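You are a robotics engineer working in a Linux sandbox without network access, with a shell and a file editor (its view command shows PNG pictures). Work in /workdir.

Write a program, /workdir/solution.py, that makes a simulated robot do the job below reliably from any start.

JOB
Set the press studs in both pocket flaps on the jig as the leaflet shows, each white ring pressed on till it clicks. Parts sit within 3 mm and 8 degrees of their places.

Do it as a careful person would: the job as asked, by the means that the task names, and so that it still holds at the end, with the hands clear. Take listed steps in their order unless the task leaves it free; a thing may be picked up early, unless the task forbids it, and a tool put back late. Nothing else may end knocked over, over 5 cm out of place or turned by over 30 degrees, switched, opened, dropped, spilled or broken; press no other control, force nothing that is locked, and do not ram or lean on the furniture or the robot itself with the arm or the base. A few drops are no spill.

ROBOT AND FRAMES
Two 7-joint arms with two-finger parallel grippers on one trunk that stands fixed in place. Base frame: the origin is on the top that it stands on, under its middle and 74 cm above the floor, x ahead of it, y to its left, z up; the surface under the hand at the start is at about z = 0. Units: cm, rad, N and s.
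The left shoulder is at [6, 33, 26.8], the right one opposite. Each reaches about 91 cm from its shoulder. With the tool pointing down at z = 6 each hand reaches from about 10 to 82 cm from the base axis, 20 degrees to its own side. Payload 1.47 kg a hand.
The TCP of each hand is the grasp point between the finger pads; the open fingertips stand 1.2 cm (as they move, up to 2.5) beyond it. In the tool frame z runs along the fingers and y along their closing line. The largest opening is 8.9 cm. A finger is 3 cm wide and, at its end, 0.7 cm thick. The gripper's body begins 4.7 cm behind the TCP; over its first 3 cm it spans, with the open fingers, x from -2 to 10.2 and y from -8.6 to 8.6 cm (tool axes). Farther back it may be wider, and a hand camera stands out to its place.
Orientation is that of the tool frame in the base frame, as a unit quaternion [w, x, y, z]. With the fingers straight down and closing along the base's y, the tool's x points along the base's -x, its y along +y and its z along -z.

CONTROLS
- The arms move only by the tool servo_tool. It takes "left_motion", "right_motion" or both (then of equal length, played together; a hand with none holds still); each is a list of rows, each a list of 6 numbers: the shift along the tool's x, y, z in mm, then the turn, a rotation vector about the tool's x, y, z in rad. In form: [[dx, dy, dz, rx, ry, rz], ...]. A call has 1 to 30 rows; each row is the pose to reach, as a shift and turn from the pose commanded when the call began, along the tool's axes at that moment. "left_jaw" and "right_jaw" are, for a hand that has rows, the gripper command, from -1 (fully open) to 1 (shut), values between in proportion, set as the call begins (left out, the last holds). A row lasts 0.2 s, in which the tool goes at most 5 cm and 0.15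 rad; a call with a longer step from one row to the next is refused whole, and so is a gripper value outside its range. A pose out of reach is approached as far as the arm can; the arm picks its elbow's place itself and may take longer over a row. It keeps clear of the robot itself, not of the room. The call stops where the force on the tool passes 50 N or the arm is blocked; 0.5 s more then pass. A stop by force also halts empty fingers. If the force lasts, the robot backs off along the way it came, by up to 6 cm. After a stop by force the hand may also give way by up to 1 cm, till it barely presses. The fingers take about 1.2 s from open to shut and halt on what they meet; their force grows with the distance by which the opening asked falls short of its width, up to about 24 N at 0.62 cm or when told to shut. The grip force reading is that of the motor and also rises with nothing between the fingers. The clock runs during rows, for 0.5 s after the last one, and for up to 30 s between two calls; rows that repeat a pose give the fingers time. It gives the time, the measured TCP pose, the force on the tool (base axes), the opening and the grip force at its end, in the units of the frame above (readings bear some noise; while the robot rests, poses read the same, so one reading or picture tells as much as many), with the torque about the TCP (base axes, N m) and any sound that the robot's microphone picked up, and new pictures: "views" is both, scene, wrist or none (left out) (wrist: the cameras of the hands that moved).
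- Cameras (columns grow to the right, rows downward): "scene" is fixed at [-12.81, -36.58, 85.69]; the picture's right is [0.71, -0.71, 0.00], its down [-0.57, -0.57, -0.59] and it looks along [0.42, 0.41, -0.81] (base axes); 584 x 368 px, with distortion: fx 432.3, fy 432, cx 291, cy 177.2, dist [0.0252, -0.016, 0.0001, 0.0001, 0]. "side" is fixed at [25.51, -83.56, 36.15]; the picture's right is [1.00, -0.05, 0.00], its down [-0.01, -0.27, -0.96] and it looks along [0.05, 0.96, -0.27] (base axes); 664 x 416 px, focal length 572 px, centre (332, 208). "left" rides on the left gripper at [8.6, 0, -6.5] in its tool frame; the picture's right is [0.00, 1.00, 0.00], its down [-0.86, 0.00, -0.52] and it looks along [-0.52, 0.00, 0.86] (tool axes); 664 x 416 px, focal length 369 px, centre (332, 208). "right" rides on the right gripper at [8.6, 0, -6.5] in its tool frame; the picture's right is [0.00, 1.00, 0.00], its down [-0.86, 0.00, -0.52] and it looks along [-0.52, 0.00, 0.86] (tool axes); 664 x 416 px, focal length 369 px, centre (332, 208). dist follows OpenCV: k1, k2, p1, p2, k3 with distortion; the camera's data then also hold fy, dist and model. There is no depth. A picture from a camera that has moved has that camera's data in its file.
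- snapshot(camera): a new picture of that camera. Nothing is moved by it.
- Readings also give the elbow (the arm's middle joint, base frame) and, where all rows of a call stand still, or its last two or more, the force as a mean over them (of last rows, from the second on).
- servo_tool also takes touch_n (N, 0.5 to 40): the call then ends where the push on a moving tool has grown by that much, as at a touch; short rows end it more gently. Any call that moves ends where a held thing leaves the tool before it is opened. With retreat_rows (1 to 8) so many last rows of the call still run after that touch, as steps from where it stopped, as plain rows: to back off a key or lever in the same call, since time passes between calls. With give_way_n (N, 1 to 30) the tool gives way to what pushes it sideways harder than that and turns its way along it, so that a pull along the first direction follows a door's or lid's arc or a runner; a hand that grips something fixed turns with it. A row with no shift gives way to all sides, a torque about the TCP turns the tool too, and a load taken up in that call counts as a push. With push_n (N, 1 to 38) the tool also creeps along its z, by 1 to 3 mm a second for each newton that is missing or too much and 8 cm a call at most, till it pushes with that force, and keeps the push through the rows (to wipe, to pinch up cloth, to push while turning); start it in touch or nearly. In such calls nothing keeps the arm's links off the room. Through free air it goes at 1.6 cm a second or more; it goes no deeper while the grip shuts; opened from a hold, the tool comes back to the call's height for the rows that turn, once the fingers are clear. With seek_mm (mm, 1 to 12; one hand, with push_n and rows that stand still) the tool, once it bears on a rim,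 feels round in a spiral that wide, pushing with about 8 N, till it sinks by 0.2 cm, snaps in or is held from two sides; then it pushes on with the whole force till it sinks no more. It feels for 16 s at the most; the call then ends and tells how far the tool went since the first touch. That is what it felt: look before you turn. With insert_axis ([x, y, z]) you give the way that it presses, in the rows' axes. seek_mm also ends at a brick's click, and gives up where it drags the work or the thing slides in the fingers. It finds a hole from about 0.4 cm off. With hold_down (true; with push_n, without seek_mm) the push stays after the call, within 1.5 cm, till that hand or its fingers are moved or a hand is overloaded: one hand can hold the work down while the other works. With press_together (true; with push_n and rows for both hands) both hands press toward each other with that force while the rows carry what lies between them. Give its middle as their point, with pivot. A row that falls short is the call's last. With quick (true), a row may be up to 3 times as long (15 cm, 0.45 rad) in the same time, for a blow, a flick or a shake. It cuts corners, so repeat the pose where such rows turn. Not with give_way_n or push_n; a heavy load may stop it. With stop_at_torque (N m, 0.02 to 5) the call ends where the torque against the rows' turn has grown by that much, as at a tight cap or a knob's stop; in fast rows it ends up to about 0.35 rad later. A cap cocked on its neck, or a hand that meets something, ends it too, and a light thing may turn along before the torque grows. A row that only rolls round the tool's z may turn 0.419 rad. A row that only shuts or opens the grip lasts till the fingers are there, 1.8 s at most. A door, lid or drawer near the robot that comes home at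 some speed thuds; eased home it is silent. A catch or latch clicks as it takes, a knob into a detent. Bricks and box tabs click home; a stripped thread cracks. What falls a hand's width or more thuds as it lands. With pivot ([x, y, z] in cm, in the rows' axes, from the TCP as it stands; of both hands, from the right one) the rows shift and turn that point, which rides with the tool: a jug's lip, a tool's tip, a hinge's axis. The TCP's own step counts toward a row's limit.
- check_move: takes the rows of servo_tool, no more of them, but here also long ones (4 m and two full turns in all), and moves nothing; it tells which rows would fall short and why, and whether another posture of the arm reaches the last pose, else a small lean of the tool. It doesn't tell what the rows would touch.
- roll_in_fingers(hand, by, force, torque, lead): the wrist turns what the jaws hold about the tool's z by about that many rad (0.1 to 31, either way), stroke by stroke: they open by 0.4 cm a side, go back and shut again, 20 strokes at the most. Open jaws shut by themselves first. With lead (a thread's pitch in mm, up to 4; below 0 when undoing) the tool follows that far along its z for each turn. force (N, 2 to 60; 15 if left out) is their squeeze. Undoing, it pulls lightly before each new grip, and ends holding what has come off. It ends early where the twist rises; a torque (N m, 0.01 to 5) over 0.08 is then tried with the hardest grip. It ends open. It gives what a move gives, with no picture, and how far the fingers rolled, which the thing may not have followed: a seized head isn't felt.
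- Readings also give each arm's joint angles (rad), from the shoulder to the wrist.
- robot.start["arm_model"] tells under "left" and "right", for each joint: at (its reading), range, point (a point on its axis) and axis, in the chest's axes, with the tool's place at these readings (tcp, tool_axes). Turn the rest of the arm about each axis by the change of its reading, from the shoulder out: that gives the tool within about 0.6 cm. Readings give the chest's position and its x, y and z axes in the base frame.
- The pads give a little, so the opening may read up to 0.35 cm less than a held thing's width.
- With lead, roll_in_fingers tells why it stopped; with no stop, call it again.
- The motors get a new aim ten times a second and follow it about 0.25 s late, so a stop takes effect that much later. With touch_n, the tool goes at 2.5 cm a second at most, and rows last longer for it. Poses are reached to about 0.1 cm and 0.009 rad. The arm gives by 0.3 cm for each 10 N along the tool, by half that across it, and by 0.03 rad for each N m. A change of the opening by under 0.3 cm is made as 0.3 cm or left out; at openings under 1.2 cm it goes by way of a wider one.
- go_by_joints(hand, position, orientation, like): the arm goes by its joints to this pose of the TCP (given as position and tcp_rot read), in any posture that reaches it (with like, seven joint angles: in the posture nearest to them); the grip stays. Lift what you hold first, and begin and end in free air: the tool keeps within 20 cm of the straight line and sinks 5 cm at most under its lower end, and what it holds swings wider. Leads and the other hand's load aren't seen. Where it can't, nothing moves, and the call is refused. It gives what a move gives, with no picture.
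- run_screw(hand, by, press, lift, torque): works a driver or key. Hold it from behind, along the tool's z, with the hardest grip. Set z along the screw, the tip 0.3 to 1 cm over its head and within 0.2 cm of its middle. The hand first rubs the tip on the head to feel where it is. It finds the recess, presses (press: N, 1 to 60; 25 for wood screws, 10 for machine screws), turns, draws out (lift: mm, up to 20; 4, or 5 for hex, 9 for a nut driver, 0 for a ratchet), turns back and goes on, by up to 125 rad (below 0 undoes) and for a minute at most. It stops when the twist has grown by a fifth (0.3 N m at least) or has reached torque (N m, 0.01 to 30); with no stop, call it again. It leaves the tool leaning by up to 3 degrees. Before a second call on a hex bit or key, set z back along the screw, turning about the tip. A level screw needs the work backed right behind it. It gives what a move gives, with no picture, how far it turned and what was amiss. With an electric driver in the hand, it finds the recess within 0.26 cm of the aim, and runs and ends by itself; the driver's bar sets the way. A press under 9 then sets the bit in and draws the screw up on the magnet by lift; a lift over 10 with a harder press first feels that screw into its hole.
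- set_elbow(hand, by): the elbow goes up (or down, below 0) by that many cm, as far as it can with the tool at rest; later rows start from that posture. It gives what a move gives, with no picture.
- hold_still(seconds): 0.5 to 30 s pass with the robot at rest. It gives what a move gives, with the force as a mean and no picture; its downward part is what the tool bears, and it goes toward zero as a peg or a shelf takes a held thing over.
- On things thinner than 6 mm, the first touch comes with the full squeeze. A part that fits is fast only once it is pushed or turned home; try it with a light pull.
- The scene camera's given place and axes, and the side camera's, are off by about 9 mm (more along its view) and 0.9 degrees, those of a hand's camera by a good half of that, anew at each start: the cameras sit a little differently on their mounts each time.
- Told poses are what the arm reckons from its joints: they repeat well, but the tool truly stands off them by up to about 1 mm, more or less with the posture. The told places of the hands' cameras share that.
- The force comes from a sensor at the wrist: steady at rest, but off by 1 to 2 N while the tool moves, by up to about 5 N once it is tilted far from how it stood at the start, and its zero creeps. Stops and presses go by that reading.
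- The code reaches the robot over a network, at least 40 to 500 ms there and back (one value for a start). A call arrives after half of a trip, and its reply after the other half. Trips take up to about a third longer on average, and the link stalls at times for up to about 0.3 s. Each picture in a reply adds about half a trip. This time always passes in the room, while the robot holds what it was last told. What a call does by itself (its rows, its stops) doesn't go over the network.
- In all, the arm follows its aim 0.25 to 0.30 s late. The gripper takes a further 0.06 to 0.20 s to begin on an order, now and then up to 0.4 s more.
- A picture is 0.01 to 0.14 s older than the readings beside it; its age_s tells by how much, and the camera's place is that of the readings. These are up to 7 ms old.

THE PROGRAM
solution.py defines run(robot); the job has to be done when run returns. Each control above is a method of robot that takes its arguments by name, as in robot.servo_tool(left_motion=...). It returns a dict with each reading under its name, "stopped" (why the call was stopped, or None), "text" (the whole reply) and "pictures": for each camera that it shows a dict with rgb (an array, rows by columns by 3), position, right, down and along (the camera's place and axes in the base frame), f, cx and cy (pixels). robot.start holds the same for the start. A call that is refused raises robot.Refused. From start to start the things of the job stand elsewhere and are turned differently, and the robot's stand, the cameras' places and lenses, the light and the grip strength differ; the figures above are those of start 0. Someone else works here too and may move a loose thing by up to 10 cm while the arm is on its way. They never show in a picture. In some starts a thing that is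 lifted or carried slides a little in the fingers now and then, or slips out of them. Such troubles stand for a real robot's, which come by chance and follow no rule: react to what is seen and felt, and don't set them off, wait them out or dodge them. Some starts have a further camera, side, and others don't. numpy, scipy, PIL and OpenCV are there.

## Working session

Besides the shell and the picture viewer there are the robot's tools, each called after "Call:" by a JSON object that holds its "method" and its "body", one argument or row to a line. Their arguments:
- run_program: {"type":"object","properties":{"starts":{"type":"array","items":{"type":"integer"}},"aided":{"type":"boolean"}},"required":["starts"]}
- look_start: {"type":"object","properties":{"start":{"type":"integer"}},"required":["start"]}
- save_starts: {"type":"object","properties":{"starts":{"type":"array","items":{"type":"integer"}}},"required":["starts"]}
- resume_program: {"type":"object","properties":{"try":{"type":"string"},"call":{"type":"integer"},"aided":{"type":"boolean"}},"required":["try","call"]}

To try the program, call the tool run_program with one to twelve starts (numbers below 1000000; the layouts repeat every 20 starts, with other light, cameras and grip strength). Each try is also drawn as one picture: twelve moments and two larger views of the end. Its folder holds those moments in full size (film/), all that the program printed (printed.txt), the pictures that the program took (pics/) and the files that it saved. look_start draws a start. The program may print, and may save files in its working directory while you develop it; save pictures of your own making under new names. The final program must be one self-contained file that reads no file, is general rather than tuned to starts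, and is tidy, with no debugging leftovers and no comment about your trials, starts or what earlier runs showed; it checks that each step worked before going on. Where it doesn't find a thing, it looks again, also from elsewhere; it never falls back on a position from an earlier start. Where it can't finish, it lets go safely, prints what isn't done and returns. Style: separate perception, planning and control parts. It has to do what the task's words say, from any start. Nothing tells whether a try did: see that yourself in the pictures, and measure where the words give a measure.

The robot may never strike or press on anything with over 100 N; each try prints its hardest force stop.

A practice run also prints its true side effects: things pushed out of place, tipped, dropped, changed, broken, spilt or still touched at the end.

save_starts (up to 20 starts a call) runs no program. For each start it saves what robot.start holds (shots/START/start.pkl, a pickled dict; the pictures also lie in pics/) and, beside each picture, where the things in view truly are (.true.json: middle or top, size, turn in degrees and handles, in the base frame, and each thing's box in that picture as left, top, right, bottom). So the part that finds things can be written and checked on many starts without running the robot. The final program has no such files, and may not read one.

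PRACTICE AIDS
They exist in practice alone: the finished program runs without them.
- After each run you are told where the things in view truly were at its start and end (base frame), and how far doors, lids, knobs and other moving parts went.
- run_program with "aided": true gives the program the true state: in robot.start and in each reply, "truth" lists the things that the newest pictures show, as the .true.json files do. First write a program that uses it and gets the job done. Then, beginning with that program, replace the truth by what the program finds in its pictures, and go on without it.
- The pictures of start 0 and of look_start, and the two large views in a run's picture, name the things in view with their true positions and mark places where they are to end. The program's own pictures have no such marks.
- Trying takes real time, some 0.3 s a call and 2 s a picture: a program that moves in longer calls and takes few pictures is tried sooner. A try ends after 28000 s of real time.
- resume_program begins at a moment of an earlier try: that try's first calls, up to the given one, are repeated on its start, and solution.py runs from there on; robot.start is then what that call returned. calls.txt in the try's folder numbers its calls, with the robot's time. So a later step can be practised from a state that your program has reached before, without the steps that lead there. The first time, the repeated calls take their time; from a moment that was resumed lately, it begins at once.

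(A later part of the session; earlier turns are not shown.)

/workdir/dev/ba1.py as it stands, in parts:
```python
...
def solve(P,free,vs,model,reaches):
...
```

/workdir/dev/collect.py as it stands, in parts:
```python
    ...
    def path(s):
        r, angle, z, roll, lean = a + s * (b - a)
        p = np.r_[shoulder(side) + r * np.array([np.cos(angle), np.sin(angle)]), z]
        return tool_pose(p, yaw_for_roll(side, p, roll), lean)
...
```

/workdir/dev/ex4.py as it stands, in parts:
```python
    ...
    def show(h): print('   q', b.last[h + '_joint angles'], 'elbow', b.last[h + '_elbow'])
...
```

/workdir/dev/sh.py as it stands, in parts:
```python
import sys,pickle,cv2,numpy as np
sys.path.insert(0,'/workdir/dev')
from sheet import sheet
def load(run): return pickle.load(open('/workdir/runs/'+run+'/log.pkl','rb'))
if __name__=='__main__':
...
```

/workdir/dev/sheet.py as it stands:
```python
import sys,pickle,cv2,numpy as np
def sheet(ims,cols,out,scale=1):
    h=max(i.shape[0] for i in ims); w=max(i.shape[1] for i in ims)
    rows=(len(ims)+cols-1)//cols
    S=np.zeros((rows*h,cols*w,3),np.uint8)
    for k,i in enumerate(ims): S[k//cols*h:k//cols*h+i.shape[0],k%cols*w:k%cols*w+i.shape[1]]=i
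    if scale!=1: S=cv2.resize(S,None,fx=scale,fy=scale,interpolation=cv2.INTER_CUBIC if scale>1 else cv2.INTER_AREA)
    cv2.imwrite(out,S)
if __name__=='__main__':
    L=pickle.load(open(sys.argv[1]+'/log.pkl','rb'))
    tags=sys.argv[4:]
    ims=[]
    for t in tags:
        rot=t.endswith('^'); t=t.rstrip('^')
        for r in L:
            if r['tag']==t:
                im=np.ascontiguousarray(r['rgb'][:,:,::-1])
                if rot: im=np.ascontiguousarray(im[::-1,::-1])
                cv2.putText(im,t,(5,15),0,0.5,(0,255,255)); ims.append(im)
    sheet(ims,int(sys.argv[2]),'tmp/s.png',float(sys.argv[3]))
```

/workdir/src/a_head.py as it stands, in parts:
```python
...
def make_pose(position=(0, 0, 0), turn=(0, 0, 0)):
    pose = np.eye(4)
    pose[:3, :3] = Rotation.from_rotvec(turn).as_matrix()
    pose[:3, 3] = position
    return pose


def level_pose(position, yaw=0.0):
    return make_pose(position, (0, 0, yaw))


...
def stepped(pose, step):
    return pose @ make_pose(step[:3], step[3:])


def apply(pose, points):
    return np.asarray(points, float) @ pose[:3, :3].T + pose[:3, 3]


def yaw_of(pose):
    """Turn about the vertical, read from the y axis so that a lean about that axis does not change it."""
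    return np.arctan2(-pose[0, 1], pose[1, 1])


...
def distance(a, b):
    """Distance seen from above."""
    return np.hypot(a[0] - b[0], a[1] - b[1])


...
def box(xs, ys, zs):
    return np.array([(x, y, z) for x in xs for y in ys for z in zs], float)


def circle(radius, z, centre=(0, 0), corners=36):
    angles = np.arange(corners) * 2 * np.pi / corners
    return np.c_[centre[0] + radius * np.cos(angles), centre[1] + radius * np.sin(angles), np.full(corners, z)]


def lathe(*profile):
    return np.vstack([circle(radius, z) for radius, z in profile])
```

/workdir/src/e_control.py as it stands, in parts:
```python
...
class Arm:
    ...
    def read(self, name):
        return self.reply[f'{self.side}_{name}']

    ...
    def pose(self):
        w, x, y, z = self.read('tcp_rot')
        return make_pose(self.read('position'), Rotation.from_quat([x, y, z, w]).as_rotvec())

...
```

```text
cap0b [ 0.01  -0.08   0.03  -0.    -0.002 -0.006] elbow [5.48, -10.81, 46.6] j7 -2.203 -1.91 t 58.7
cap1a [ 0.029 -0.053 -0.     0.001  0.002  0.   ] elbow [2.2, -16.2, 51.11] j7 -1.22 -0.93 t 66.2
cap1b [-0.01   0.02   0.04   0.    -0.     0.002] elbow [4.29, -16.5, 51.59] j7 -2.065 -1.84 t 69.9
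cap2a [ 0.086  0.004  0.02   0.003  0.005 -0.002] elbow [16.7, -9.79, 41.98] j7 -1.735 -1.43 t 76.9
cap2b [ 0.01  0.   -0.03  0.    0.    0.  ] elbow [18.32, -10.81, 42.4] j7 -2.583 -2.34 t 80.6
cap3a [ 0.011 -0.03   0.03  -0.     0.004 -0.002] elbow [7.1, -13.69, 49.49] j7 -1.475 -1.17 t 87.7
cap3b [ 0.03   0.    -0.02  -0.    -0.004 -0.002] elbow [9.51, -14.69, 49.99] j7 -2.295 -2.08 t 91.4
flap0a [ 0.008 -0.006  0.08   0.005  0.002 -0.004] elbow [12.1, -12.59, 47.6] j7 -1.794 -1.52 t 97.6
flap0b [-0.03  -0.04  -0.01   0.    -0.003  0.004] elbow [10.7, -10.68, 45.99] j7 -0.998 -0.65 t 101.3
flap1a [ 0.048  0.025  0.04  -0.001  0.003  0.   ] elbow [9.3, -39.3, 55.7] j7 -1.925 -2.18 t 106.5
flap1b [ 0.01   0.05  -0.01   0.001  0.001 -0.001] elbow [9.81, -35.31, 56.2] j7 -1.189 -1.31 t 110.2
ring0a [-0.014  0.001  0.02  -0.004  0.     0.001] elbow [3.78, -41.59, 55.21] j7 0.0 -0.27 t 113.6
ring0b [-0.02  -0.     0.01   0.001 -0.001  0.001] elbow [4.89, -43.7, 54.6] j7 -0.745 -1.1 t 117.1

start 26: the program ran to its end; ended at 123 s after 79 calls; force stops 0; side effects: none; picture: runs/007_start26/film.png
truly, at the start (base frame, cm): sewn pocket flap middle [37.2, 19.5, 2.4], turned -87.0 degrees; sewn pocket flap middle [37.2, -18.5, 2.4], turned -93.0 degrees; stud cap middle [17.1, 21.7, 1.6], turned 28.0 degrees; stud cap middle [13.4, 5.0, 0.7], turned 39.0 degrees; stud cap middle [28.6, 20.8, 1.6], turned 140.0 degrees; stud cap middle [44.8, 6.1, 1.6], turned 151.0 degrees; stud ring middle [20.7, -15.0, 1.9], turned -90.0 degrees; stud ring middle [20.7, -21.0, 1.9], turned -90.0 degrees; stud ring middle [26.7, -15.0, 1.9], turned -90.0 degrees; stud ring middle [26.7, -21.0, 1.9], turned -90.0 degrees; press stud leaflet middle [58.6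, -0.2, 13.3], turned -90.0 degrees; press stud board middle [31.2, 0.5, 1.2], turned -90.0 degrees; stud jig middle [26.2, 0.5, 2.5], turned -90.0 degrees
truly, at the end (base frame, cm): sewn pocket flap middle [37.2, 19.5, 2.4], turned -87.0 degrees; sewn pocket flap middle [37.2, -18.5, 2.4], turned -93.0 degrees; stud cap middle [17.1, 21.7, 1.6], turned 28.0 degrees; stud cap middle [13.4, 5.0, 0.7], turned 39.0 degrees; stud cap middle [28.6, 20.8, 1.6], turned 140.0 degrees; stud cap middle [44.8, 6.1, 1.6], turned 151.0 degrees; stud ring middle [20.7, -15.0, 1.9], turned -90.0 degrees; stud ring middle [20.7, -21.0, 1.9], turned -90.0 degrees; stud ring middle [26.7, -15.0, 1.9], turned -90.0 degrees; stud ring middle [26.7, -21.0, 1.9], turned -90.0 degrees; stud jig middle [26.2, 0.5, 2.5], turned -90.0 degrees; press stud board middle [31.2, 0.5, 1.2], turned -90.0 degrees; press stud leaflet middle [58.6, -0.2, 13.3], turned -90.0 degrees
park left [38.0, 27.01, 50.05] [1.31, 34.51, 56.09] None
sv0 [ 0.007  0.01  -0.031 -0.003 -0.002 -0.003] elbow [14.09, -28.31, 55.1] j7 -2.592 -2.39 t 8.9
sv1 [ 0.045 -0.014 -0.031  0.001 -0.004  0.005] elbow [8.7, -32.01, 56.4] j7 -2.775 -2.6 t 11.7
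sv2 [ 0.014 -0.02  -0.003  0.003  0.005  0.005] elbow [7.3, -30.39, 56.42] j7 -2.386 -2.02 t 15.4
sv3 [ 0.055  0.007 -0.014  0.001  0.001 -0.003] elbow [5.61, -29.99, 56.42] j7 -0.838 -0.39 t 20.8
sv4 [ 0.028 -0.02  -0.03   0.003  0.001  0.   ] elbow [-7.99, -32.69, 53.09] j7 0.051 0.29 t 24.8
rcal0 [ 0.05  -0.04  -0.01  -0.     0.002 -0.002] elbow [4.5, -32.52, 56.5] j7 -2.168 -2.11 t 34.0
rcal1 [ 0.05  -0.06   0.05   0.     0.002 -0.002] elbow [10.0, -28.09, 55.92] j7 -2.21 -2.22 t 36.5
rcal2 [-0.02   0.075 -0.06  -0.002  0.004 -0.003] elbow [5.7, -31.29, 56.51] j7 -0.923 -0.87 t 41.3
rcal3 [ 0.024 -0.021  0.05  -0.002  0.001 -0.001] elbow [4.61, -31.29, 56.5] j7 0.415 0.49 t 46.1
rcal4 [-0.033 -0.052 -0.04  -0.002  0.001 -0.001] elbow [3.3, -32.02, 56.4] j7 0.445 0.55 t 48.4
UNREACH cap0a [17.1 21.7  9. ] -52.0
cap0b [-0.02  -0.01  -0.02   0.002  0.004  0.004] elbow [12.89, -16.41, 50.49] j7 -1.667 -1.79 t 60.5
cap1a [-0.015  0.052 -0.02  -0.004 -0.001 -0.001] elbow [6.08, -28.72, 56.3] j7 0.681 0.71 t 72.4
cap1b [ 0.01  -0.011 -0.     0.001  0.001  0.001] elbow [5.69, -29.3, 56.3] j7 -0.243 -0.2 t 76.2
cap2a [ 0.05   0.001 -0.01  -0.002  0.001 -0.004] elbow [17.21, -16.7, 49.0] j7 -0.925 -1.07 t 81.8
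cap2b [-0.03   0.05  -0.09  -0.    -0.002  0.   ] elbow [19.5, -17.4, 48.3] j7 -1.754 -1.98 t 85.7
cap3a [-0.022 -0.005 -0.03  -0.001 -0.002  0.   ] elbow [21.0, -23.89, 50.8] j7 -1.293 -1.45 t 92.2
cap3b [ 0.02   0.03   0.03  -0.002  0.     0.004] elbow [22.6, -24.9, 50.12] j7 -2.142 -2.36 t 96.1
flap0a [ 0.008 -0.006 -0.02  -0.003 -0.001 -0.002] elbow [21.91, -18.31, 47.2] j7 -1.189 -1.41 t 102.4
flap0b [-0.01  -0.    -0.     0.004  0.001 -0.005] elbow [20.69, -17.0, 47.1] j7 -0.387 -0.54 t 106.3
flap1a [ 0.01  -0.035 -0.06   0.     0.006 -0.002] elbow [3.69, -31.71, 56.51] j7 -2.098 -2.01 t 111.5
flap1b [ 0.03  -0.1   -0.02   0.003  0.     0.004] elbow [5.2, -30.91, 56.49] j7 -1.23 -1.14 t 115.4
ring0a [-0.064 -0.004  0.03  -0.002 -0.001  0.001] elbow [-5.1, -31.79, 54.4] j7 -0.344 -0.03 t 119.0
ring0b [ 0.    -0.02   0.06  -0.001 -0.001  0.001] elbow [-3.6, -33.5, 55.02] j7 -1.091 -0.86 t 122.7
```

```bash
cd /workdir && cat > src/b_model.py <<'E'

# ======================================================================================================
# The things, by their dimensions
# ======================================================================================================

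FULL_OPENING = 8.89
FINGER_HALF_WIDTH = 1.5
FINGER_THICKNESS = 0.7

# The jig's frame lies on the bench under the middle of its plate, x pointing from the dies to their stops.
BOARD_TOP, PLATE_TOP, DIE_FLOOR, DIE_TOP = 0.9, 2.3, 3.3, 3.5
DIE_ROWS = (3.2, -5.2)
HOLE_SPAN = 3.2
DIES = [(x, y) for x in DIE_ROWS for y in (HOLE_SPAN, -HOLE_SPAN)]

# A cap's frame lies in the middle of its head, z along the prong. A ring's lies in its middle, z toward the
# grooved face. A flap's lies midway between its holes, x toward the straight edge.
CAP_RADIUS, CAP_BOTTOM, CAP_FACE, CAP_TIP = 0.99, -0.25, 0.08, 1.15
RING_RADIUS, RING_HALF = 0.945, 0.39
FLAP_FRONT, FLAP_BACK, FLAP_HALF = -1.72, 4.15, 0.12
FLAP_MIDDLE = (FLAP_FRONT + FLAP_BACK) / 2
FLAP_CORNERS = [(x, side * y) for x, y in ((FLAP_BACK, 6.72), (1.05, 6.72), (FLAP_FRONT, 3.81)) for side in (1, -1)]

PRONG_TOP = DIE_FLOOR - CAP_BOTTOM + CAP_TIP
FLAP_SEAT = 3.74
RING_SEAT = 4.28


class Outline:
    """Convex solids whose common outline shows as a step in a colour channel.

    Polarity is +1 where the channel is higher outside, -1 where it is higher inside, 0 where it may be either.
    """

    def __init__(self, solids, channel, polarity):
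        self.solids, self.channel, self.polarity = solids, channel, polarity


def rest_solids(x, y):
    ys = np.sign(y) * np.array([3.0, 6.38])
    return [box((x + 2.79, x + 4.32), ys, (PLATE_TOP, 3.58)), box((x + 4.32, x + 4.78), ys, (PLATE_TOP, 4.1))]


JIG = ([Outline(rest_solids(*die), 'light', 1) for die in DIES]
       + [Outline([circle(1.3, DIE_TOP, die)], 'light', 0) for die in DIES])
CAP = [Outline([lathe((0.3, CAP_BOTTOM), (0.7, -0.19), (CAP_RADIUS, -0.08), (CAP_RADIUS, CAP_FACE)),
                lathe((0.24, CAP_FACE), (0.24, 0.85), (0.1, CAP_TIP))], 'blue', -1)]
RING = [Outline([lathe((RING_RADIUS, -RING_HALF), (RING_RADIUS, 0.31), (0.87, RING_HALF))], 'light', 0),
        Outline([circle(0.69, RING_HALF)], 'light', 1),
        Outline([circle(0.40, 0.28)], 'light', -1),
        Outline([circle(0.275, 0.28)], 'light', 1)]
FLAP = ([Outline([np.array([(x, y, z) for x, y in FLAP_CORNERS for z in (-FLAP_HALF, FLAP_HALF)])], 'red', -1)]
        + [Outline([circle(0.27, 0, (0, y))], 'red', 1) for y in (HOLE_SPAN, -HOLE_SPAN)])
SHAPES = {'jig': JIG, 'cap': CAP, 'ring': RING, 'flap': FLAP}


def fingertip_reach(opening):
    """How far the fingertips stand beyond the TCP."""
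    return np.interp(opening, [0, 0.8, 2, 3.1, 4.4, 5.8, 7.3, 8.9], [2.43, 2.49, 2.5, 2.45, 2.35, 2.13, 1.76, 1.23])


class Body:
    """A thing at a pose. Slack tells how far the pose may be off, along and about its own axes."""

    def __init__(self, kind, pose, slack=(0, 0, 0, 0, 0, 0)):
        self.kind, self.pose, self.slack = kind, pose, np.array(slack, float)
        self.support = 0.0

    @property
    def position(self):
        return self.pose[:3, 3]

    @property
    def solids(self):
        return [apply(self.pose, solid) for solid in SHAPES[self.kind][0].solids]

E
cat > src/c_perception.py <<'E'

# ======================================================================================================
# Perception
# ======================================================================================================

class View:
    """A hand camera's picture. Mount is that camera's correction, shared by all of its pictures."""

    def __init__(self, picture, mount, tool, opening):
        self.mount, self.tool = mount, tool
        axes = Rotation.from_matrix(np.transpose([picture['right'], picture['down'], picture['along']]))
        self.told = make_pose(picture['position'], axes.as_rotvec())
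        self.focal, self.centre = picture['f'], np.array([picture['cx'], picture['cy']]) - 0.5
        rgb = picture['rgb'].astype(np.float32)
        red, green, blue = np.log(rgb + 8).transpose(2, 0, 1)
        light = rgb.mean(axis=2)
        self.channels = {'red': red - green, 'blue': blue - (red + green) / 2, 'light': light / np.median(light)}
        self.clear = self._beside_fingers(light.shape, opening)

    def _beside_fingers(self, shape, opening):
        mask = np.ones(shape, np.uint8)
        tip = fingertip_reach(opening)
        for side in (-1, 1):
            inner = side * opening / 2
            for part in (box((-1.65, 1.65), (inner - side * 0.2, inner + side * 1.0), (-2, tip + 0.2)),
                         box((-1.8, 1.8), (inner, inner + side * 2.6), (-3, tip - 2.3))):
                cv2.fillConvexPoly(mask, cv2.convexHull(self.project(apply(self.tool, part)).astype(np.int32)), 0)
        mask[:4], mask[-4:], mask[:, :4], mask[:, -4:] = 0, 0, 0, 0
        return mask

    @property
    def camera(self):
        return stepped(self.told, self.mount)

    def project(self, points):
        camera = self.camera
        local = (points - camera[:3, 3]) @ camera[:3, :3]
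        return self.centre + self.focal * local[..., :2] / np.maximum(local[..., 2:], 0.5)

    def at_height(self, pixels, z):
        """The points at that height which these pixels show."""
        camera = self.camera
        flat = (np.asarray(pixels, float) - self.centre) / self.focal
        rays = np.concatenate([flat, np.ones_like(flat[..., :1])], axis=-1) @ camera[:3, :3].T
        return camera[:3, 3] + rays * (z - camera[2, 3]) / np.minimum(rays[..., 2:], -0.05)

    def sample(self, image, pixels):
        return map_coordinates(image, [pixels[..., 1], pixels[..., 0]], order=1, mode='nearest')

    def shows(self, pixels):
        return self.sample(self.clear.astype(np.float32), pixels) > 0.99


class TopView:
    """A view redrawn as seen from straight above, true to scale at one height."""

    def __init__(self, view, z, scale):
        rows, columns = view.clear.shape
        corners = view.at_height([(0, 0), (columns, 0), (0, rows), (columns, rows)], z)[:, :2]
        span = 1.3 * (view.camera[2, 3] - z)
        low = np.maximum(corners.min(axis=0), view.camera[:2, 3] - span)
        high = np.minimum(corners.max(axis=0), view.camera[:2, 3] + span)
        xs, ys = np.meshgrid(np.arange(low[0], high[0], 1 / scale), np.arange(low[1], high[1], 1 / scale))
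        self.points = np.stack([xs, ys, np.full_like(xs, z)], axis=-1)
        pixels = view.project(self.points)
        blur = max(0.5 * view.focal / (view.camera[2, 3] - z) / scale, 0.3)
        light = view.sample(cv2.GaussianBlur(view.channels['light'], (0, 0), blur), pixels)
        self.shown = view.shows(pixels)
        self.light = np.where(self.shown, light, 1).astype(np.float32)

    def match(self, template):
        """How well a template, centred on each point, correlates with the picture."""
        half = len(template) // 2
        padded = cv2.copyMakeBorder(self.light, half, half, half, half, cv2.BORDER_CONSTANT, value=1)
        return cv2.matchTemplate(padded, template.astype(np.float32), cv2.TM_CCOEFF_NORMED)


def spot_jig(view):
    """The jig's rough pose from the pattern of its four black rests, or None."""
    scale, half = 4, 36
    top = TopView(view, 3.6, scale)
    best_score, best_pose = 0.5, None
    for yaw in np.radians(np.arange(-45, 46, 3)):
        template = np.ones((2 * half + 1, 2 * half + 1), np.float32)
        for die in DIES:
            corners = apply(level_pose((0, 0, 0), yaw), np.vstack(rest_solids(*die)))[:, :2] * scale + half
            cv2.fillConvexPoly(template, cv2.convexHull(np.round(corners * 16).astype(np.int32)), 0, shift=4)
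        _, score, _, (column, row) = cv2.minMaxLoc(top.match(cv2.GaussianBlur(template, (0, 0), 1)))
        if score > best_score:
            best_score, best_pose = score, level_pose(top.points[row, column] * [1, 1, 0], yaw)
    return best_pose


def blobs(view, channel, level, z):
    """Patches of a colour, each as the points that it covers at that height and its area there."""
    mask = (cv2.GaussianBlur(view.channels[channel], (0, 0), 1) > level) & (view.clear > 0)
    mask = cv2.morphologyEx(mask.astype(np.uint8), cv2.MORPH_CLOSE, np.ones((5, 5), np.uint8))
    for contour in cv2.findContours(mask, cv2.RETR_EXTERNAL, cv2.CHAIN_APPROX_NONE)[0]:
        rim = view.at_height(contour[:, 0], z)[:, :2].astype(np.float32)
        if len(rim) >= 12 and cv2.contourArea(rim) > 0:
            yield rim, cv2.moments(rim)


def spot_caps(view, z):
    return [Body('cap', level_pose((m['m10'] / m['m00'], m['m01'] / m['m00'], z)))
            for _, m in blobs(view, 'blue', 0.4, z) if 0.9 < m['m00'] < 5.5]


def spot_flaps(view, z):
    flaps = []
    for rim, m in blobs(view, 'red', 0.9, z):
        centre, size, angle = cv2.minAreaRect(rim)
        if 35 < m['m00'] < 95 and 4 < min(size) < 7.5:
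            yaw = np.radians(angle) + (np.pi / 2 if size[0] > size[1] else 0)
            bulk = np.array([m['m10'], m['m01']]) / m['m00'] - centre
            if bulk @ [np.cos(yaw), np.sin(yaw)] < 0:
                yaw += np.pi
            flaps.append(Body('flap', level_pose((*centre, z), yaw) @ make_pose((-FLAP_MIDDLE, 0, 0))))
    return flaps


def spot_rings(view, z):
    """Rings by their concentric bands, the best likeness first."""
    scale, half = 12, 14
    top = TopView(view, z + RING_HALF, scale)
    radius = np.hypot(*np.mgrid[-half:half + 1, -half:half + 1]) / scale
    template = np.select([radius < 0.27, radius < 0.42, radius < 0.69, radius < 0.96], [0.1, 0.9, 0.65, 1.0], 0.45)
    score = top.match(cv2.GaussianBlur(template, (0, 0), 0.8)) * top.shown
    rows, columns = np.nonzero((score == cv2.dilate(score, np.ones((15, 15), np.uint8))) & (score > 0.5))
    rings = [Body('ring', level_pose(top.points[r, c] - [0, 0, RING_HALF])) for r, c in zip(rows, columns)]
    for ring, r, c in zip(rings, rows, columns):
        ring.support = score[r, c]
    return sorted(rings, key=lambda ring: -ring.support)


SPOTTERS = {'cap': spot_caps, 'flap': spot_flaps, 'ring': spot_rings}


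def inside(pixels, hull, margin):
    """Which pixels lie within a convex hull, as OpenCV orders it, grown by a margin."""
    edges = np.roll(hull, -1, axis=0) - hull
    normals = edges[:, ::-1] * [1, -1] / np.maximum(np.linalg.norm(edges, axis=1, keepdims=True), 1e-9)
    return (np.einsum('pek,ek->pe', pixels[:, None] - hull, normals) < margin).all(axis=1)


def hull_of(pixels):
    return cv2.convexHull(pixels.astype(np.float32), returnPoints=False)[:, 0]


def outline_points(view, pose, outline, covers):
    """Evenly spread points on the visible part of an outline: in the body's frame, as pixels, and their normals."""
    corners = [view.project(apply(pose, solid)) for solid in outline.solids]
    loops = [hull_of(pixels) for pixels in corners]
    hulls = [pixels[loop] for pixels, loop in zip(corners, loops)]
    parts = []
    for solid, loop, hull in zip(outline.solids, loops, hulls):
        edges = np.roll(hull, -1, axis=0) - hull
        lengths = np.maximum(np.linalg.norm(edges, axis=1), 1e-9)
        ends = np.cumsum(lengths)
        along = np.arange(1, ends[-1], max(2.5, ends[-1] / 150))
        k = np.searchsorted(ends, along)
        share = 1 - (ends[k] - along) / lengths[k]
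        points = solid[loop[k]] + share[:, None] * (solid[np.roll(loop, -1)[k]] - solid[loop[k]])
        pixels = view.project(apply(pose, points))
        normals = edges[k, ::-1] * [1, -1] / lengths[k, None]
        keep = view.shows(pixels) & ((lengths[k] < 12) | (np.minimum(share, 1 - share) * lengths[k] > 3))
        for other in [h for h in hulls if h is not hull] + covers:
            keep &= ~inside(pixels + normals, other, 1.0)
        parts.append((points[keep], pixels[keep], normals[keep]))
    return [np.concatenate(column) for column in zip(*parts)]


def find_steps(view, outline, pixels, normals, reach):
    """Along each normal, the offset and the strength of the clearest step within reach pixels."""
    offsets = np.arange(-reach - 1, reach + 1.01, 0.25)
    sideways = normals[:, None, None, ::-1] * [1, -1] * np.array([-1, 0, 1])[:, None]
    grid = pixels[:, None, None] + normals[:, None, None] * offsets[:, None, None] + sideways
    profiles = view.sample(view.channels[outline.channel], grid).mean(axis=2)
    slopes = 4 * gaussian_filter1d(profiles, 2.5, axis=1, order=1, mode='nearest')
    slopes = slopes * outline.polarity if outline.polarity else np.abs(slopes)
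    slopes *= view.shows(grid[:, :, 1])
    peak = np.argmax((slopes * (1 - 0.4 * (offsets / (reach + 1)) ** 2))[:, 4:-4], axis=1) + 4
    before, top, after = (slopes[np.arange(len(peak)), peak + shift] for shift in (-1, 0, 1))
    fine = np.clip(0.5 * (before - after) / np.minimum(before - 2 * top + after, -1e-9), -1, 1)
    return offsets[peak] + 0.25 * fine, top


def match_edges(view, body, covers, reach):
    """Pairs the body's outline with steps in the picture: points, where they are seen, normals, strengths."""
    hulls = [pixels[hull_of(pixels)] for pixels in map(view.project, covers)]
    parts = []
    for outline in SHAPES[body.kind]:
        if outline.polarity or reach <= 4:
            points, pixels, normals = outline_points(view, body.pose, outline, hulls)
            offsets, strengths = find_steps(view, outline, pixels, normals, reach)
            parts.append((points, pixels + offsets[:, None] * normals, normals, strengths))
    return [np.concatenate(column) for column in zip(*parts)]


def fit(bodies, views, reaches, covers=(), mount=None):
    """Moves the bodies, and the mount if given, till their outlines lie on the edges in the views.

    Bodies come from the lowest to the highest: each may be hidden by the later ones and by the covers.
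    Each body's support becomes the share of its visible outline that lies on an edge.
    """
    guesses = [body.pose for body in bodies]
    slack = np.concatenate([body.slack for body in bodies] + [MOUNT_SLACK * (mount is not None)])
    free = np.flatnonzero(slack)
    state = np.zeros(len(slack))
    if mount is not None:
        state[-6:] = mount

    def misses(state, matches):
        for k, (body, guess) in enumerate(zip(bodies, guesses)):
            body.pose = stepped(guess, state[6 * k:6 * k + 6])
        if mount is not None:
            mount[:] = state[-6:]
        return [((view.project(apply(body.pose, points)) - seen) * normals).sum(axis=1)
                for view, body, points, seen, normals, _ in matches]

    for reach in reaches:
        matches = []
        for k, body in enumerate(bodies):
            above = [solid for other in bodies[k + 1:] + list(covers) for solid in other.solids]
            matches += [(view, body, *match_edges(view, body, above, reach)) for view in views]
        trust = np.clip(np.concatenate([match[-1] for match in matches]) / CLEAR_STEP - 0.5, 0, 1)
        for _ in range(3):
            miss = np.concatenate(misses(state, matches))
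            nudges = 1e-3 * np.diag(slack)[free]
            slopes = np.array([np.concatenate(misses(state + nudge, matches)) - miss for nudge in nudges]) * 1e3
            weights = 0.25 * trust / (1 + (miss / max(0.6, reach / 3)) ** 2)
            pull = (slopes * weights) @ miss + state[free] / slack[free]
            state[free] -= slack[free] * np.linalg.solve((slopes * weights) @ slopes.T + np.eye(len(free)), pull)
        final = misses(state, matches)
    for body in bodies:
        hits = np.concatenate([(np.abs(miss) < 1) & (match[-1] > CLEAR_STEP)
                               for miss, match in zip(final, matches) if match[1] is body])
        body.support = hits.sum() / max(len(hits), 12)


MOUNT_SLACK = np.array([0.5, 0.5, 0.5, 0.01, 0.01, 0.01])
CLEAR_STEP = 0.03

E
cat > dev/lib.py <<'E'
import sys,pickle,time,glob
sys.path.insert(0,'/workdir/dev')
from sheet import sheet
for f in ('a_head','b_model','c_perception'): exec(compile(open(f'/workdir/src/{f}.py').read(),f'/workdir/src/{f}.py','exec'))
np.set_printoptions(precision=3,suppress=True,linewidth=170)
def load(run): return pickle.load(open('/workdir/runs/'+run+'/log.pkl','rb'))
def mk(r,mount):
    v=View(r['picture'],mount,r['tool'],r['opening']); v.rec=r; return v
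def draw(v,bodies,sc=2,at=None,h=150):
    im=cv2.resize(v.rec['picture']['rgb'][:,:,::-1],None,fx=sc,fy=sc,interpolation=cv2.INTER_CUBIC)
    for b in bodies:
        for o in SHAPES[b.kind]:
            for q in outline_points(v,b.pose,o,[])[1]: cv2.circle(im,(int(round((q[0]+.5)*sc-.5)),int(round((q[1]+.5)*sc-.5))),0 if sc<4 else 1,(0,255,0),-1)
    if at is not None:
        u,w=np.clip(((v.project(np.array(at,float))+.5)*sc).astype(int),0,[664*sc,416*sc]); im=cv2.copyMakeBorder(im,h,h,h,h,0)[w:w+2*h,u:u+2*h]
    return np.ascontiguousarray(im)
def label(im,t): cv2.putText(im,t,(4,14),0,0.5,(0,255,255),1); return im
DATA=['006_start8','006_start15']+['007_start%d'%s for s in (4,7,9,17,16,18,19,24,26)]
E
cat > dev/t_jig.py <<'E'
from lib import *
M={}
for run in DATA:
    D=load(run); R={r['tag']:r for r in D['views']}; J=[t for t in D['things'] if t['name']=='stud jig'][0]['centre']
    for side in 'rl':
        if side+'cal0' not in R: continue
        m=np.zeros(6); t0=time.time()
        sv=mk(R['sv0'],m); p=spot_jig(sv) if side=='r' else jig.pose
        if p is None: print(run,'no jig'); continue
        print(run,side,'spot',p[:2,3]-J[:2],round(yaw_of(p),3),end=' ')
        jig=Body('jig',p,(1,1,.1,0,0,.1)); vs=[mk(R[side+'cal%d'%k],m) for k in range(5)]
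        if side=='r': fit([jig],[sv],(6,3)); vs.append(sv)
        fit([jig],vs,(20,14,8,5,3,2),mount=m)
        print('fit',jig.position-[*J[:2],0],round(yaw_of(jig.pose),4),'sup %.2f'%jig.support,'mount',m,'%.1fs'%(time.time()-t0))
        M[run,side]=m.copy()
pickle.dump(M,open('/workdir/tmp/M.pkl','wb'))
E
python3 dev/t_jig.py
```

```text
006_start8 r spot [ 0.142 -0.154] -0.0 fit [ 0.008 -0.124 -0.066] 0.0005 sup 0.93 mount [-0.063 -0.206 -1.026 -0.008  0.006 -0.002] 0.4s
006_start8 l spot [ 0.008 -0.124] 0.0 fit [ 0.063  0.058 -0.067] -0.0035 sup 0.93 mount [-0.538  0.011  0.037 -0.003  0.005  0.008] 0.3s
006_start15 r spot [ 0.035 -0.719] -0.0 fit [ 0.074 -0.088  0.006] -0.002 sup 0.89 mount [ 0.032 -0.1    0.143 -0.008  0.01   0.003] 0.3s
007_start4 r spot [-7.626 -0.224] -0.0 fit [-7.634 -0.312 -0.077] 0.0281 sup 0.24 mount [ 0.714  0.286 -0.398  0.003 -0.018 -0.028] 0.3s
007_start7 r spot [ 1.014 -0.145] -0.0 fit [ 0.026  0.023 -0.004] 0.0014 sup 0.90 mount [ 0.123 -0.499 -0.095  0.008 -0.005  0.002] 0.3s
007_start9 r spot [ 0.445 -0.015] -0.0 fit [ 0.014 -0.028 -0.037] -0.0013 sup 0.91 mount [ 0.206 -0.218  0.428  0.004 -0.006 -0.004] 0.3s
007_start17 r spot [0.325 0.72 ] -0.0 fit [0.052 0.011 0.083] 0.0058 sup 0.87 mount [-0.653 -0.022  0.745  0.001  0.002 -0.005] 0.3s
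007_start16 r spot [-8.071 -0.271] -0.0 fit [-8.268  0.175  0.002] -0.0079 sup 0.68 mount [ 0.285 -0.265  0.35  -0.003  0.001 -0.006] 0.3s
007_start18 r spot [-0.085  0.138] -0.0 fit [-0.006  0.085 -0.016] -0.0001 sup 0.91 mount [-0.294  0.104 -0.861  0.001 -0.007  0.001] 0.3s
007_start19 r spot [-0.192 -0.021] -0.0 fit [0.004 0.07  0.094] 0.0028 sup 0.92 mount [ 0.378  0.188  1.041 -0.003 -0.002  0.001] 0.3s
007_start24 r spot [-8.299  0.355] -0.0 fit [-8.321  0.054 -0.101] -0.0014 sup 0.64 mount [ 0.014  0.249 -0.043  0.    -0.008  0.003] 0.3s
007_start26 r spot [0.152 0.257] -0.0 fit [ 0.037 -0.01   0.004] 0.0012 sup 0.90 mount [ 0.149  0.107  0.578  0.002 -0.014 -0.009] 0.3s
```

```bash
cd /workdir && python3 - <<'E'
s=open('src/c_perception.py').read()
s=s.replace('''            best_score, best_pose = score, level_pose(top.points[row, column] * [1, 1, 0], yaw)
    return best_pose
''','''            best_score, best_pose = score, level_pose(top.points[row, column] * [1, 1, 0], yaw)
    if best_pose is None:
        return None
    rests = view.project(apply(best_pose, [rest_solids(*die)[0].mean(axis=0) for die in DIES]))
    return best_pose if view.shows(rests).all() and view.sample(view.channels['light'], rests).max() < 0.7 else None
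''')
open('src/c_perception.py','w').write(s)
s=open('dev/t_jig.py').read()
s=s.replace("""        sv=mk(R['sv0'],m); p=spot_jig(sv) if side=='r' else jig.pose
""","""        for tag in ('sv0','sv4','sv1','sv3','sv2'):
            if tag not in R: continue
            sv=mk(R[tag],m); p=spot_jig(sv) if side=='r' else jig.pose
            if p is not None: break
""")
open('dev/t_jig.py','w').write(s)
E
python3 dev/t_jig.py | cut -c1-150; cat > dev/t_spot.py <<'E'
from lib import *
M=pickle.load(open('/workdir/tmp/M.pkl','rb'))
N={'cap':'stud cap','ring':'stud ring','flap':'sewn pocket flap'}
for run in DATA:
    D=load(run); B=np.array([t for t in D['things'] if 'board' in t['name']][0]['centre'])
    for kind,z in (('cap',1.1),('ring',1.9),('flap',2.4)):
        hit=miss=0; errs=[]; fp=[]; sc=[]
        for r in D['views']:
            if not r['tag'].startswith('sv'): continue
            v=mk(r,M[run,'r']); S=SPOTTERS[kind](v,z); T=[t for t in D['things'] if t['name']==N[kind]]
            pos=lambda b: apply(b.pose,(FLAP_MIDDLE if kind=='flap' else 0,0,0))
            for b in S:
                d=min(distance(pos(b),t['centre']) for t in T)
                if d<2: errs.append(d); sc.append(b.support if kind=='ring' else yaw_of(b.pose))
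                else: fp.append((*(pos(b)-B)[:2].round(0).astype(int).tolist(),round(float(b.support),2)))
            for t in r['truth']:
                if t['name']==N[kind] and v.shows(v.project(np.array(t['centre'])+circle(1.2 if kind!='flap' else 5,0))).all():
                    if any(distance(pos(b),t['centre'])<2 for b in S): hit+=1
                    else: miss+=1; print('  miss',run,r['tag'],kind,t['centre'])
        print(run,kind,'hit',hit,'miss',miss,'maxerr %.2f'%max(errs),'range %.2f %.2f'%(min(sc),max(sc)),'FP',len(fp),sorted(fp,key=lambda f:-f[2])[:4])
E
python3 dev/t_spot.py
```

```text
006_start8 r spot [ 0.142 -0.154] -0.0 fit [ 0.008 -0.124 -0.066] 0.0005 sup 0.93 mount [-0.063 -0.206 -1.026 -0.008  0.006 -0.002] 0.3s
006_start8 l spot [ 0.008 -0.124] 0.0 fit [ 0.063  0.058 -0.067] -0.0035 sup 0.93 mount [-0.538  0.011  0.037 -0.003  0.005  0.008] 0.3s
006_start15 r spot [ 0.03  -0.714] -0.0 fit [ 0.074 -0.088 -0.03 ] -0.0029 sup 0.88 mount [ 0.028 -0.117  0.173 -0.008  0.01   0.004] 0.4s
007_start4 r spot [ 0.674 -0.982] -0.0 fit [-0.019  0.104 -0.222] -0.0054 sup 0.87 mount [ 0.35  -0.626 -0.095  0.003 -0.001  0.006] 0.4s
007_start7 r spot [ 1.014 -0.145] -0.0 fit [ 0.026  0.023 -0.004] 0.0014 sup 0.90 mount [ 0.123 -0.499 -0.095  0.008 -0.005  0.002] 0.3s
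007_start9 r spot [ 0.445 -0.015] -0.0 fit [ 0.014 -0.028 -0.037] -0.0013 sup 0.91 mount [ 0.206 -0.218  0.428  0.004 -0.006 -0.004] 0.3s
007_start17 r spot [0.325 0.72 ] -0.0 fit [0.052 0.011 0.083] 0.0058 sup 0.87 mount [-0.653 -0.022  0.745  0.001  0.002 -0.005] 0.3s
007_start16 r spot [ 0.383 -0.617] -0.0 fit [ 0.131  0.11  -0.109] -0.0033 sup 0.86 mount [ 0.296 -0.276  0.46   0.     0.002 -0.011] 0.5s
007_start18 r spot [-0.085  0.138] -0.0 fit [-0.006  0.085 -0.016] -0.0001 sup 0.91 mount [-0.294  0.104 -0.861  0.001 -0.007  0.001] 0.4s
007_start19 r spot [-0.192 -0.021] -0.0 fit [0.004 0.07  0.094] 0.0028 sup 0.92 mount [ 0.378  0.188  1.041 -0.003 -0.002  0.001] 0.4s
007_start24 r spot [-0.034  0.061] -0.0 fit [ 0.077  0.044 -0.018] -0.0002 sup 0.89 mount [ 0.018  0.322 -0.113  0.002 -0.008  0.002] 0.5s
007_start26 r spot [0.152 0.257] -0.0 fit [ 0.037 -0.01   0.004] 0.0012 sup 0.90 mount [ 0.149  0.107  0.578  0.002 -0.014 -0.009] 0.4s
  miss 006_start8 sv0 cap [13.3, 14.8, 0.5]
  miss 006_start8 sv2 cap [13.3, 14.8, 0.5]
  miss 006_start8 sv3 cap [13.3, 14.8, 0.5]
006_start8 cap hit 7 miss 3 maxerr 0.25 range -0.00 -0.00 FP 0 []
006_start8 ring hit 12 miss 0 maxerr 0.17 range 0.81 0.89 FP 0 []
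006_start8 flap hit 1 miss 0 maxerr 0.17 range -0.05 0.05 FP 0 []
006_start15 cap hit 5 miss 0 maxerr 0.21 range -0.00 -0.00 FP 0 []
006_start15 ring hit 12 miss 0 maxerr 0.17 range 0.86 0.90 FP 0 []Traceback (most recent call last):
  File "/workdir/dev/t_spot.py", line 20, in <module>
    print(run,kind,'hit',hit,'miss',miss,'maxerr %.2f'%max(errs),'range %.2f %.2f'%(min(sc),max(sc)),'FP',len(fp),sorted(fp,key=lambda f:-f[2])[:4])
                                                       ~~~^^^^^^
ValueError: max() iterable argument is empty
```

```bash
cd /workdir && sed -i "s/max(errs)/max(errs+[0])/; s/(min(sc),max(sc))/(min(sc or [0]),max(sc or [0]))/" dev/t_spot.py && python3 dev/t_spot.py; python3 - <<'E'
import sys; sys.path.insert(0,'dev')
from lib import *
ims=[]
for run in DATA:
    D=load(run); r=[r for r in D['views'] if r['tag']=='sv2'][0]; ims.append(label(np.ascontiguousarray(r['picture']['rgb'][:,:,::-1]),run))
sheet(ims,3,'tmp/s.png',1)
E
```

```text
  miss 006_start8 sv0 cap [13.3, 14.8, 0.5]
  miss 006_start8 sv2 cap [13.3, 14.8, 0.5]
  miss 006_start8 sv3 cap [13.3, 14.8, 0.5]
006_start8 cap hit 7 miss 3 maxerr 0.25 range -0.00 -0.00 FP 0 []
006_start8 ring hit 12 miss 0 maxerr 0.17 range 0.81 0.89 FP 0 []
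006_start8 flap hit 1 miss 0 maxerr 0.17 range -0.05 0.05 FP 0 []
006_start15 cap hit 5 miss 0 maxerr 0.21 range -0.00 -0.00 FP 0 []
006_start15 ring hit 12 miss 0 maxerr 0.17 range 0.86 0.90 FP 0 []
006_start15 flap hit 0 miss 0 maxerr 0.00 range 0.00 0.00 FP 0 []
  miss 007_start4 sv0 cap [19.3, 17.8, 1.0]
  miss 007_start4 sv0 cap [32.5, 15.8, 2.0]
  miss 007_start4 sv3 cap [19.3, 17.8, 1.0]
  miss 007_start4 sv3 cap [50.7, 14.2, 1.6]
  miss 007_start4 sv4 cap [32.5, 15.8, 2.0]
007_start4 cap hit 7 miss 5 maxerr 0.58 range -0.00 -0.00 FP 0 []
007_start4 ring hit 12 miss 0 maxerr 0.45 range 0.84 0.91 FP 0 []
007_start4 flap hit 3 miss 0 maxerr 0.54 range -0.08 0.05 FP 0 []
  miss 007_start7 sv0 cap [43.3, 9.8, 1.6]
  miss 007_start7 sv0 cap [32.1, 20.2, 1.9]
  miss 007_start7 sv1 cap [43.3, 9.8, 1.6]
  miss 007_start7 sv2 cap [32.1, 20.2, 1.9]
  miss 007_start7 sv3 cap [16.1, 10.9, 0.7]
  miss 007_start7 sv3 cap [32.1, 20.2, 1.9]
  miss 007_start7 sv4 cap [31.1, 24.2, 1.6]
  miss 007_start7 sv4 cap [43.3, 9.8, 1.6]
  miss 007_start7 sv4 cap [32.1, 20.2, 1.9]
007_start7 cap hit 5 miss 9 maxerr 0.65 range -0.00 -0.00 FP 0 []
007_start7 ring hit 12 miss 0 maxerr 0.12 range 0.84 0.91 FP 0 []
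007_start7 flap hit 3 miss 0 maxerr 0.54 range -0.05 3.09 FP 0 []
  miss 007_start9 sv0 cap [19.2, 16.7, 1.0]
  miss 007_start9 sv0 cap [16.5, -15.0, 0.7]
  miss 007_start9 sv1 cap [44.5, -2.3, 1.6]
  miss 007_start9 sv1 cap [46.0, -17.8, 1.6]
  miss 007_start9 sv2 cap [19.2, 16.7, 1.0]
  miss 007_start9 sv2 cap [16.5, -15.0, 0.7]
  miss 007_start9 sv3 cap [19.2, 16.7, 1.0]
  miss 007_start9 sv4 cap [46.0, -17.8, 1.6]
007_start9 cap hit 1 miss 8 maxerr 0.19 range -0.00 -0.00 FP 0 []
007_start9 ring hit 12 miss 0 maxerr 0.10 range 0.83 0.91 FP 2 [(-8, -7, 0.52), (-13, 7, 0.51)]
007_start9 flap hit 3 miss 0 maxerr 1.02 range -3.09 3.09 FP 0 []
  miss 007_start17 sv0 cap [16.6, -6.2, 0.7]
  miss 007_start17 sv0 cap [19.2, -15.2, 1.0]
  miss 007_start17 sv1 cap [19.2, -15.2, 1.0]
  miss 007_start17 sv1 cap [49.5, 3.8, 1.6]
  miss 007_start17 sv2 cap [16.6, -6.2, 0.7]
  miss 007_start17 sv2 cap [19.2, -15.2, 1.0]
  miss 007_start17 sv4 cap [49.5, 3.8, 1.6]
  miss 007_start17 sv4 cap [46.4, -2.8, 1.6]
007_start17 cap hit 0 miss 8 maxerr 0.00 range 0.00 0.00 FP 0 []
007_start17 ring hit 12 miss 0 maxerr 0.18 range 0.84 0.91 FP 0 []
007_start17 flap hit 2 miss 0 maxerr 1.19 range -0.06 3.10 FP 0 []
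  miss 007_start16 sv0 cap [18.1, 6.3, 0.7]
  miss 007_start16 sv0 cap [19.1, -22.8, 0.7]
  miss 007_start16 sv2 cap [18.1, 6.3, 0.7]
  miss 007_start16 sv2 cap [19.1, -22.8, 0.7]
  miss 007_start16 sv3 cap [18.1, 6.3, 0.7]
  miss 007_start16 sv3 cap [51.4, 2.2, 1.6]
007_start16 cap hit 3 miss 6 maxerr 0.17 range -0.00 -0.00 FP 0 []
007_start16 ring hit 10 miss 0 maxerr 0.29 range 0.83 0.90 FP 0 []
007_start16 flap hit 2 miss 0 maxerr 0.30 range -0.06 3.09 FP 1 [(6, -16, 0.0)]
  miss 007_start18 sv0 cap [31.4, 13.1, 1.6]
  miss 007_start18 sv1 cap [51.4, 3.7, 1.6]
  miss 007_start18 sv3 cap [19.0, 26.9, 0.7]
  miss 007_start18 sv3 cap [51.4, 3.7, 1.6]
  miss 007_start18 sv3 cap [31.4, 13.1, 1.6]
  miss 007_start18 sv4 cap [18.8, 13.2, 0.7]
  miss 007_start18 sv4 cap [51.4, 3.7, 1.6]
  miss 007_start18 sv4 cap [31.4, 13.1, 1.6]
007_start18 cap hit 4 miss 8 maxerr 0.64 range -0.00 -0.00 FP 0 []
007_start18 ring hit 12 miss 0 maxerr 0.18 range 0.83 0.91 FP 1 [(0, -25, 0.52)]
007_start18 flap hit 3 miss 0 maxerr 1.09 range -0.08 3.09 FP 0 []
  miss 007_start19 sv0 cap [31.7, 22.0, 2.4]
  miss 007_start19 sv0 cap [36.4, 20.3, 1.6]
  miss 007_start19 sv2 cap [17.9, 15.5, 0.7]
  miss 007_start19 sv2 cap [36.4, 20.3, 1.6]
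  miss 007_start19 sv3 cap [17.9, 15.5, 0.7]
  miss 007_start19 sv4 cap [17.9, 15.5, 0.7]
  miss 007_start19 sv4 cap [31.7, 22.0, 2.4]
  miss 007_start19 sv4 cap [36.4, 20.3, 1.6]
007_start19 cap hit 8 miss 8 maxerr 0.81 range -0.00 -0.00 FP 0 []
007_start19 ring hit 11 miss 0 maxerr 0.14 range 0.81 0.88 FP 0 []
007_start19 flap hit 2 miss 0 maxerr 0.78 range -0.05 0.06 FP 0 []
  miss 007_start24 sv0 cap [19.3, 17.8, 1.0]
  miss 007_start24 sv0 cap [32.5, 15.8, 2.0]
  miss 007_start24 sv3 cap [19.3, 17.8, 1.0]
  miss 007_start24 sv3 cap [50.7, 14.2, 1.6]
  miss 007_start24 sv4 cap [50.7, 14.2, 1.6]
  miss 007_start24 sv4 cap [32.5, 15.8, 2.0]
007_start24 cap hit 6 miss 6 maxerr 0.70 range -0.00 -0.00 FP 0 []
007_start24 ring hit 12 miss 0 maxerr 0.24 range 0.82 0.91 FP 0 []
007_start24 flap hit 3 miss 0 maxerr 0.47 range -0.06 0.06 FP 0 []
  miss 007_start26 sv3 cap [44.8, 6.1, 1.6]
  miss 007_start26 sv4 cap [44.8, 6.1, 1.6]
007_start26 cap hit 10 miss 2 maxerr 0.96 range -0.00 -0.00 FP 0 []
007_start26 ring hit 12 miss 0 maxerr 0.09 range 0.86 0.93 FP 1 [(-27, -18, 0.5)]
007_start26 flap hit 2 miss 0 maxerr 1.12 range -0.06 0.06 FP 0 []
```

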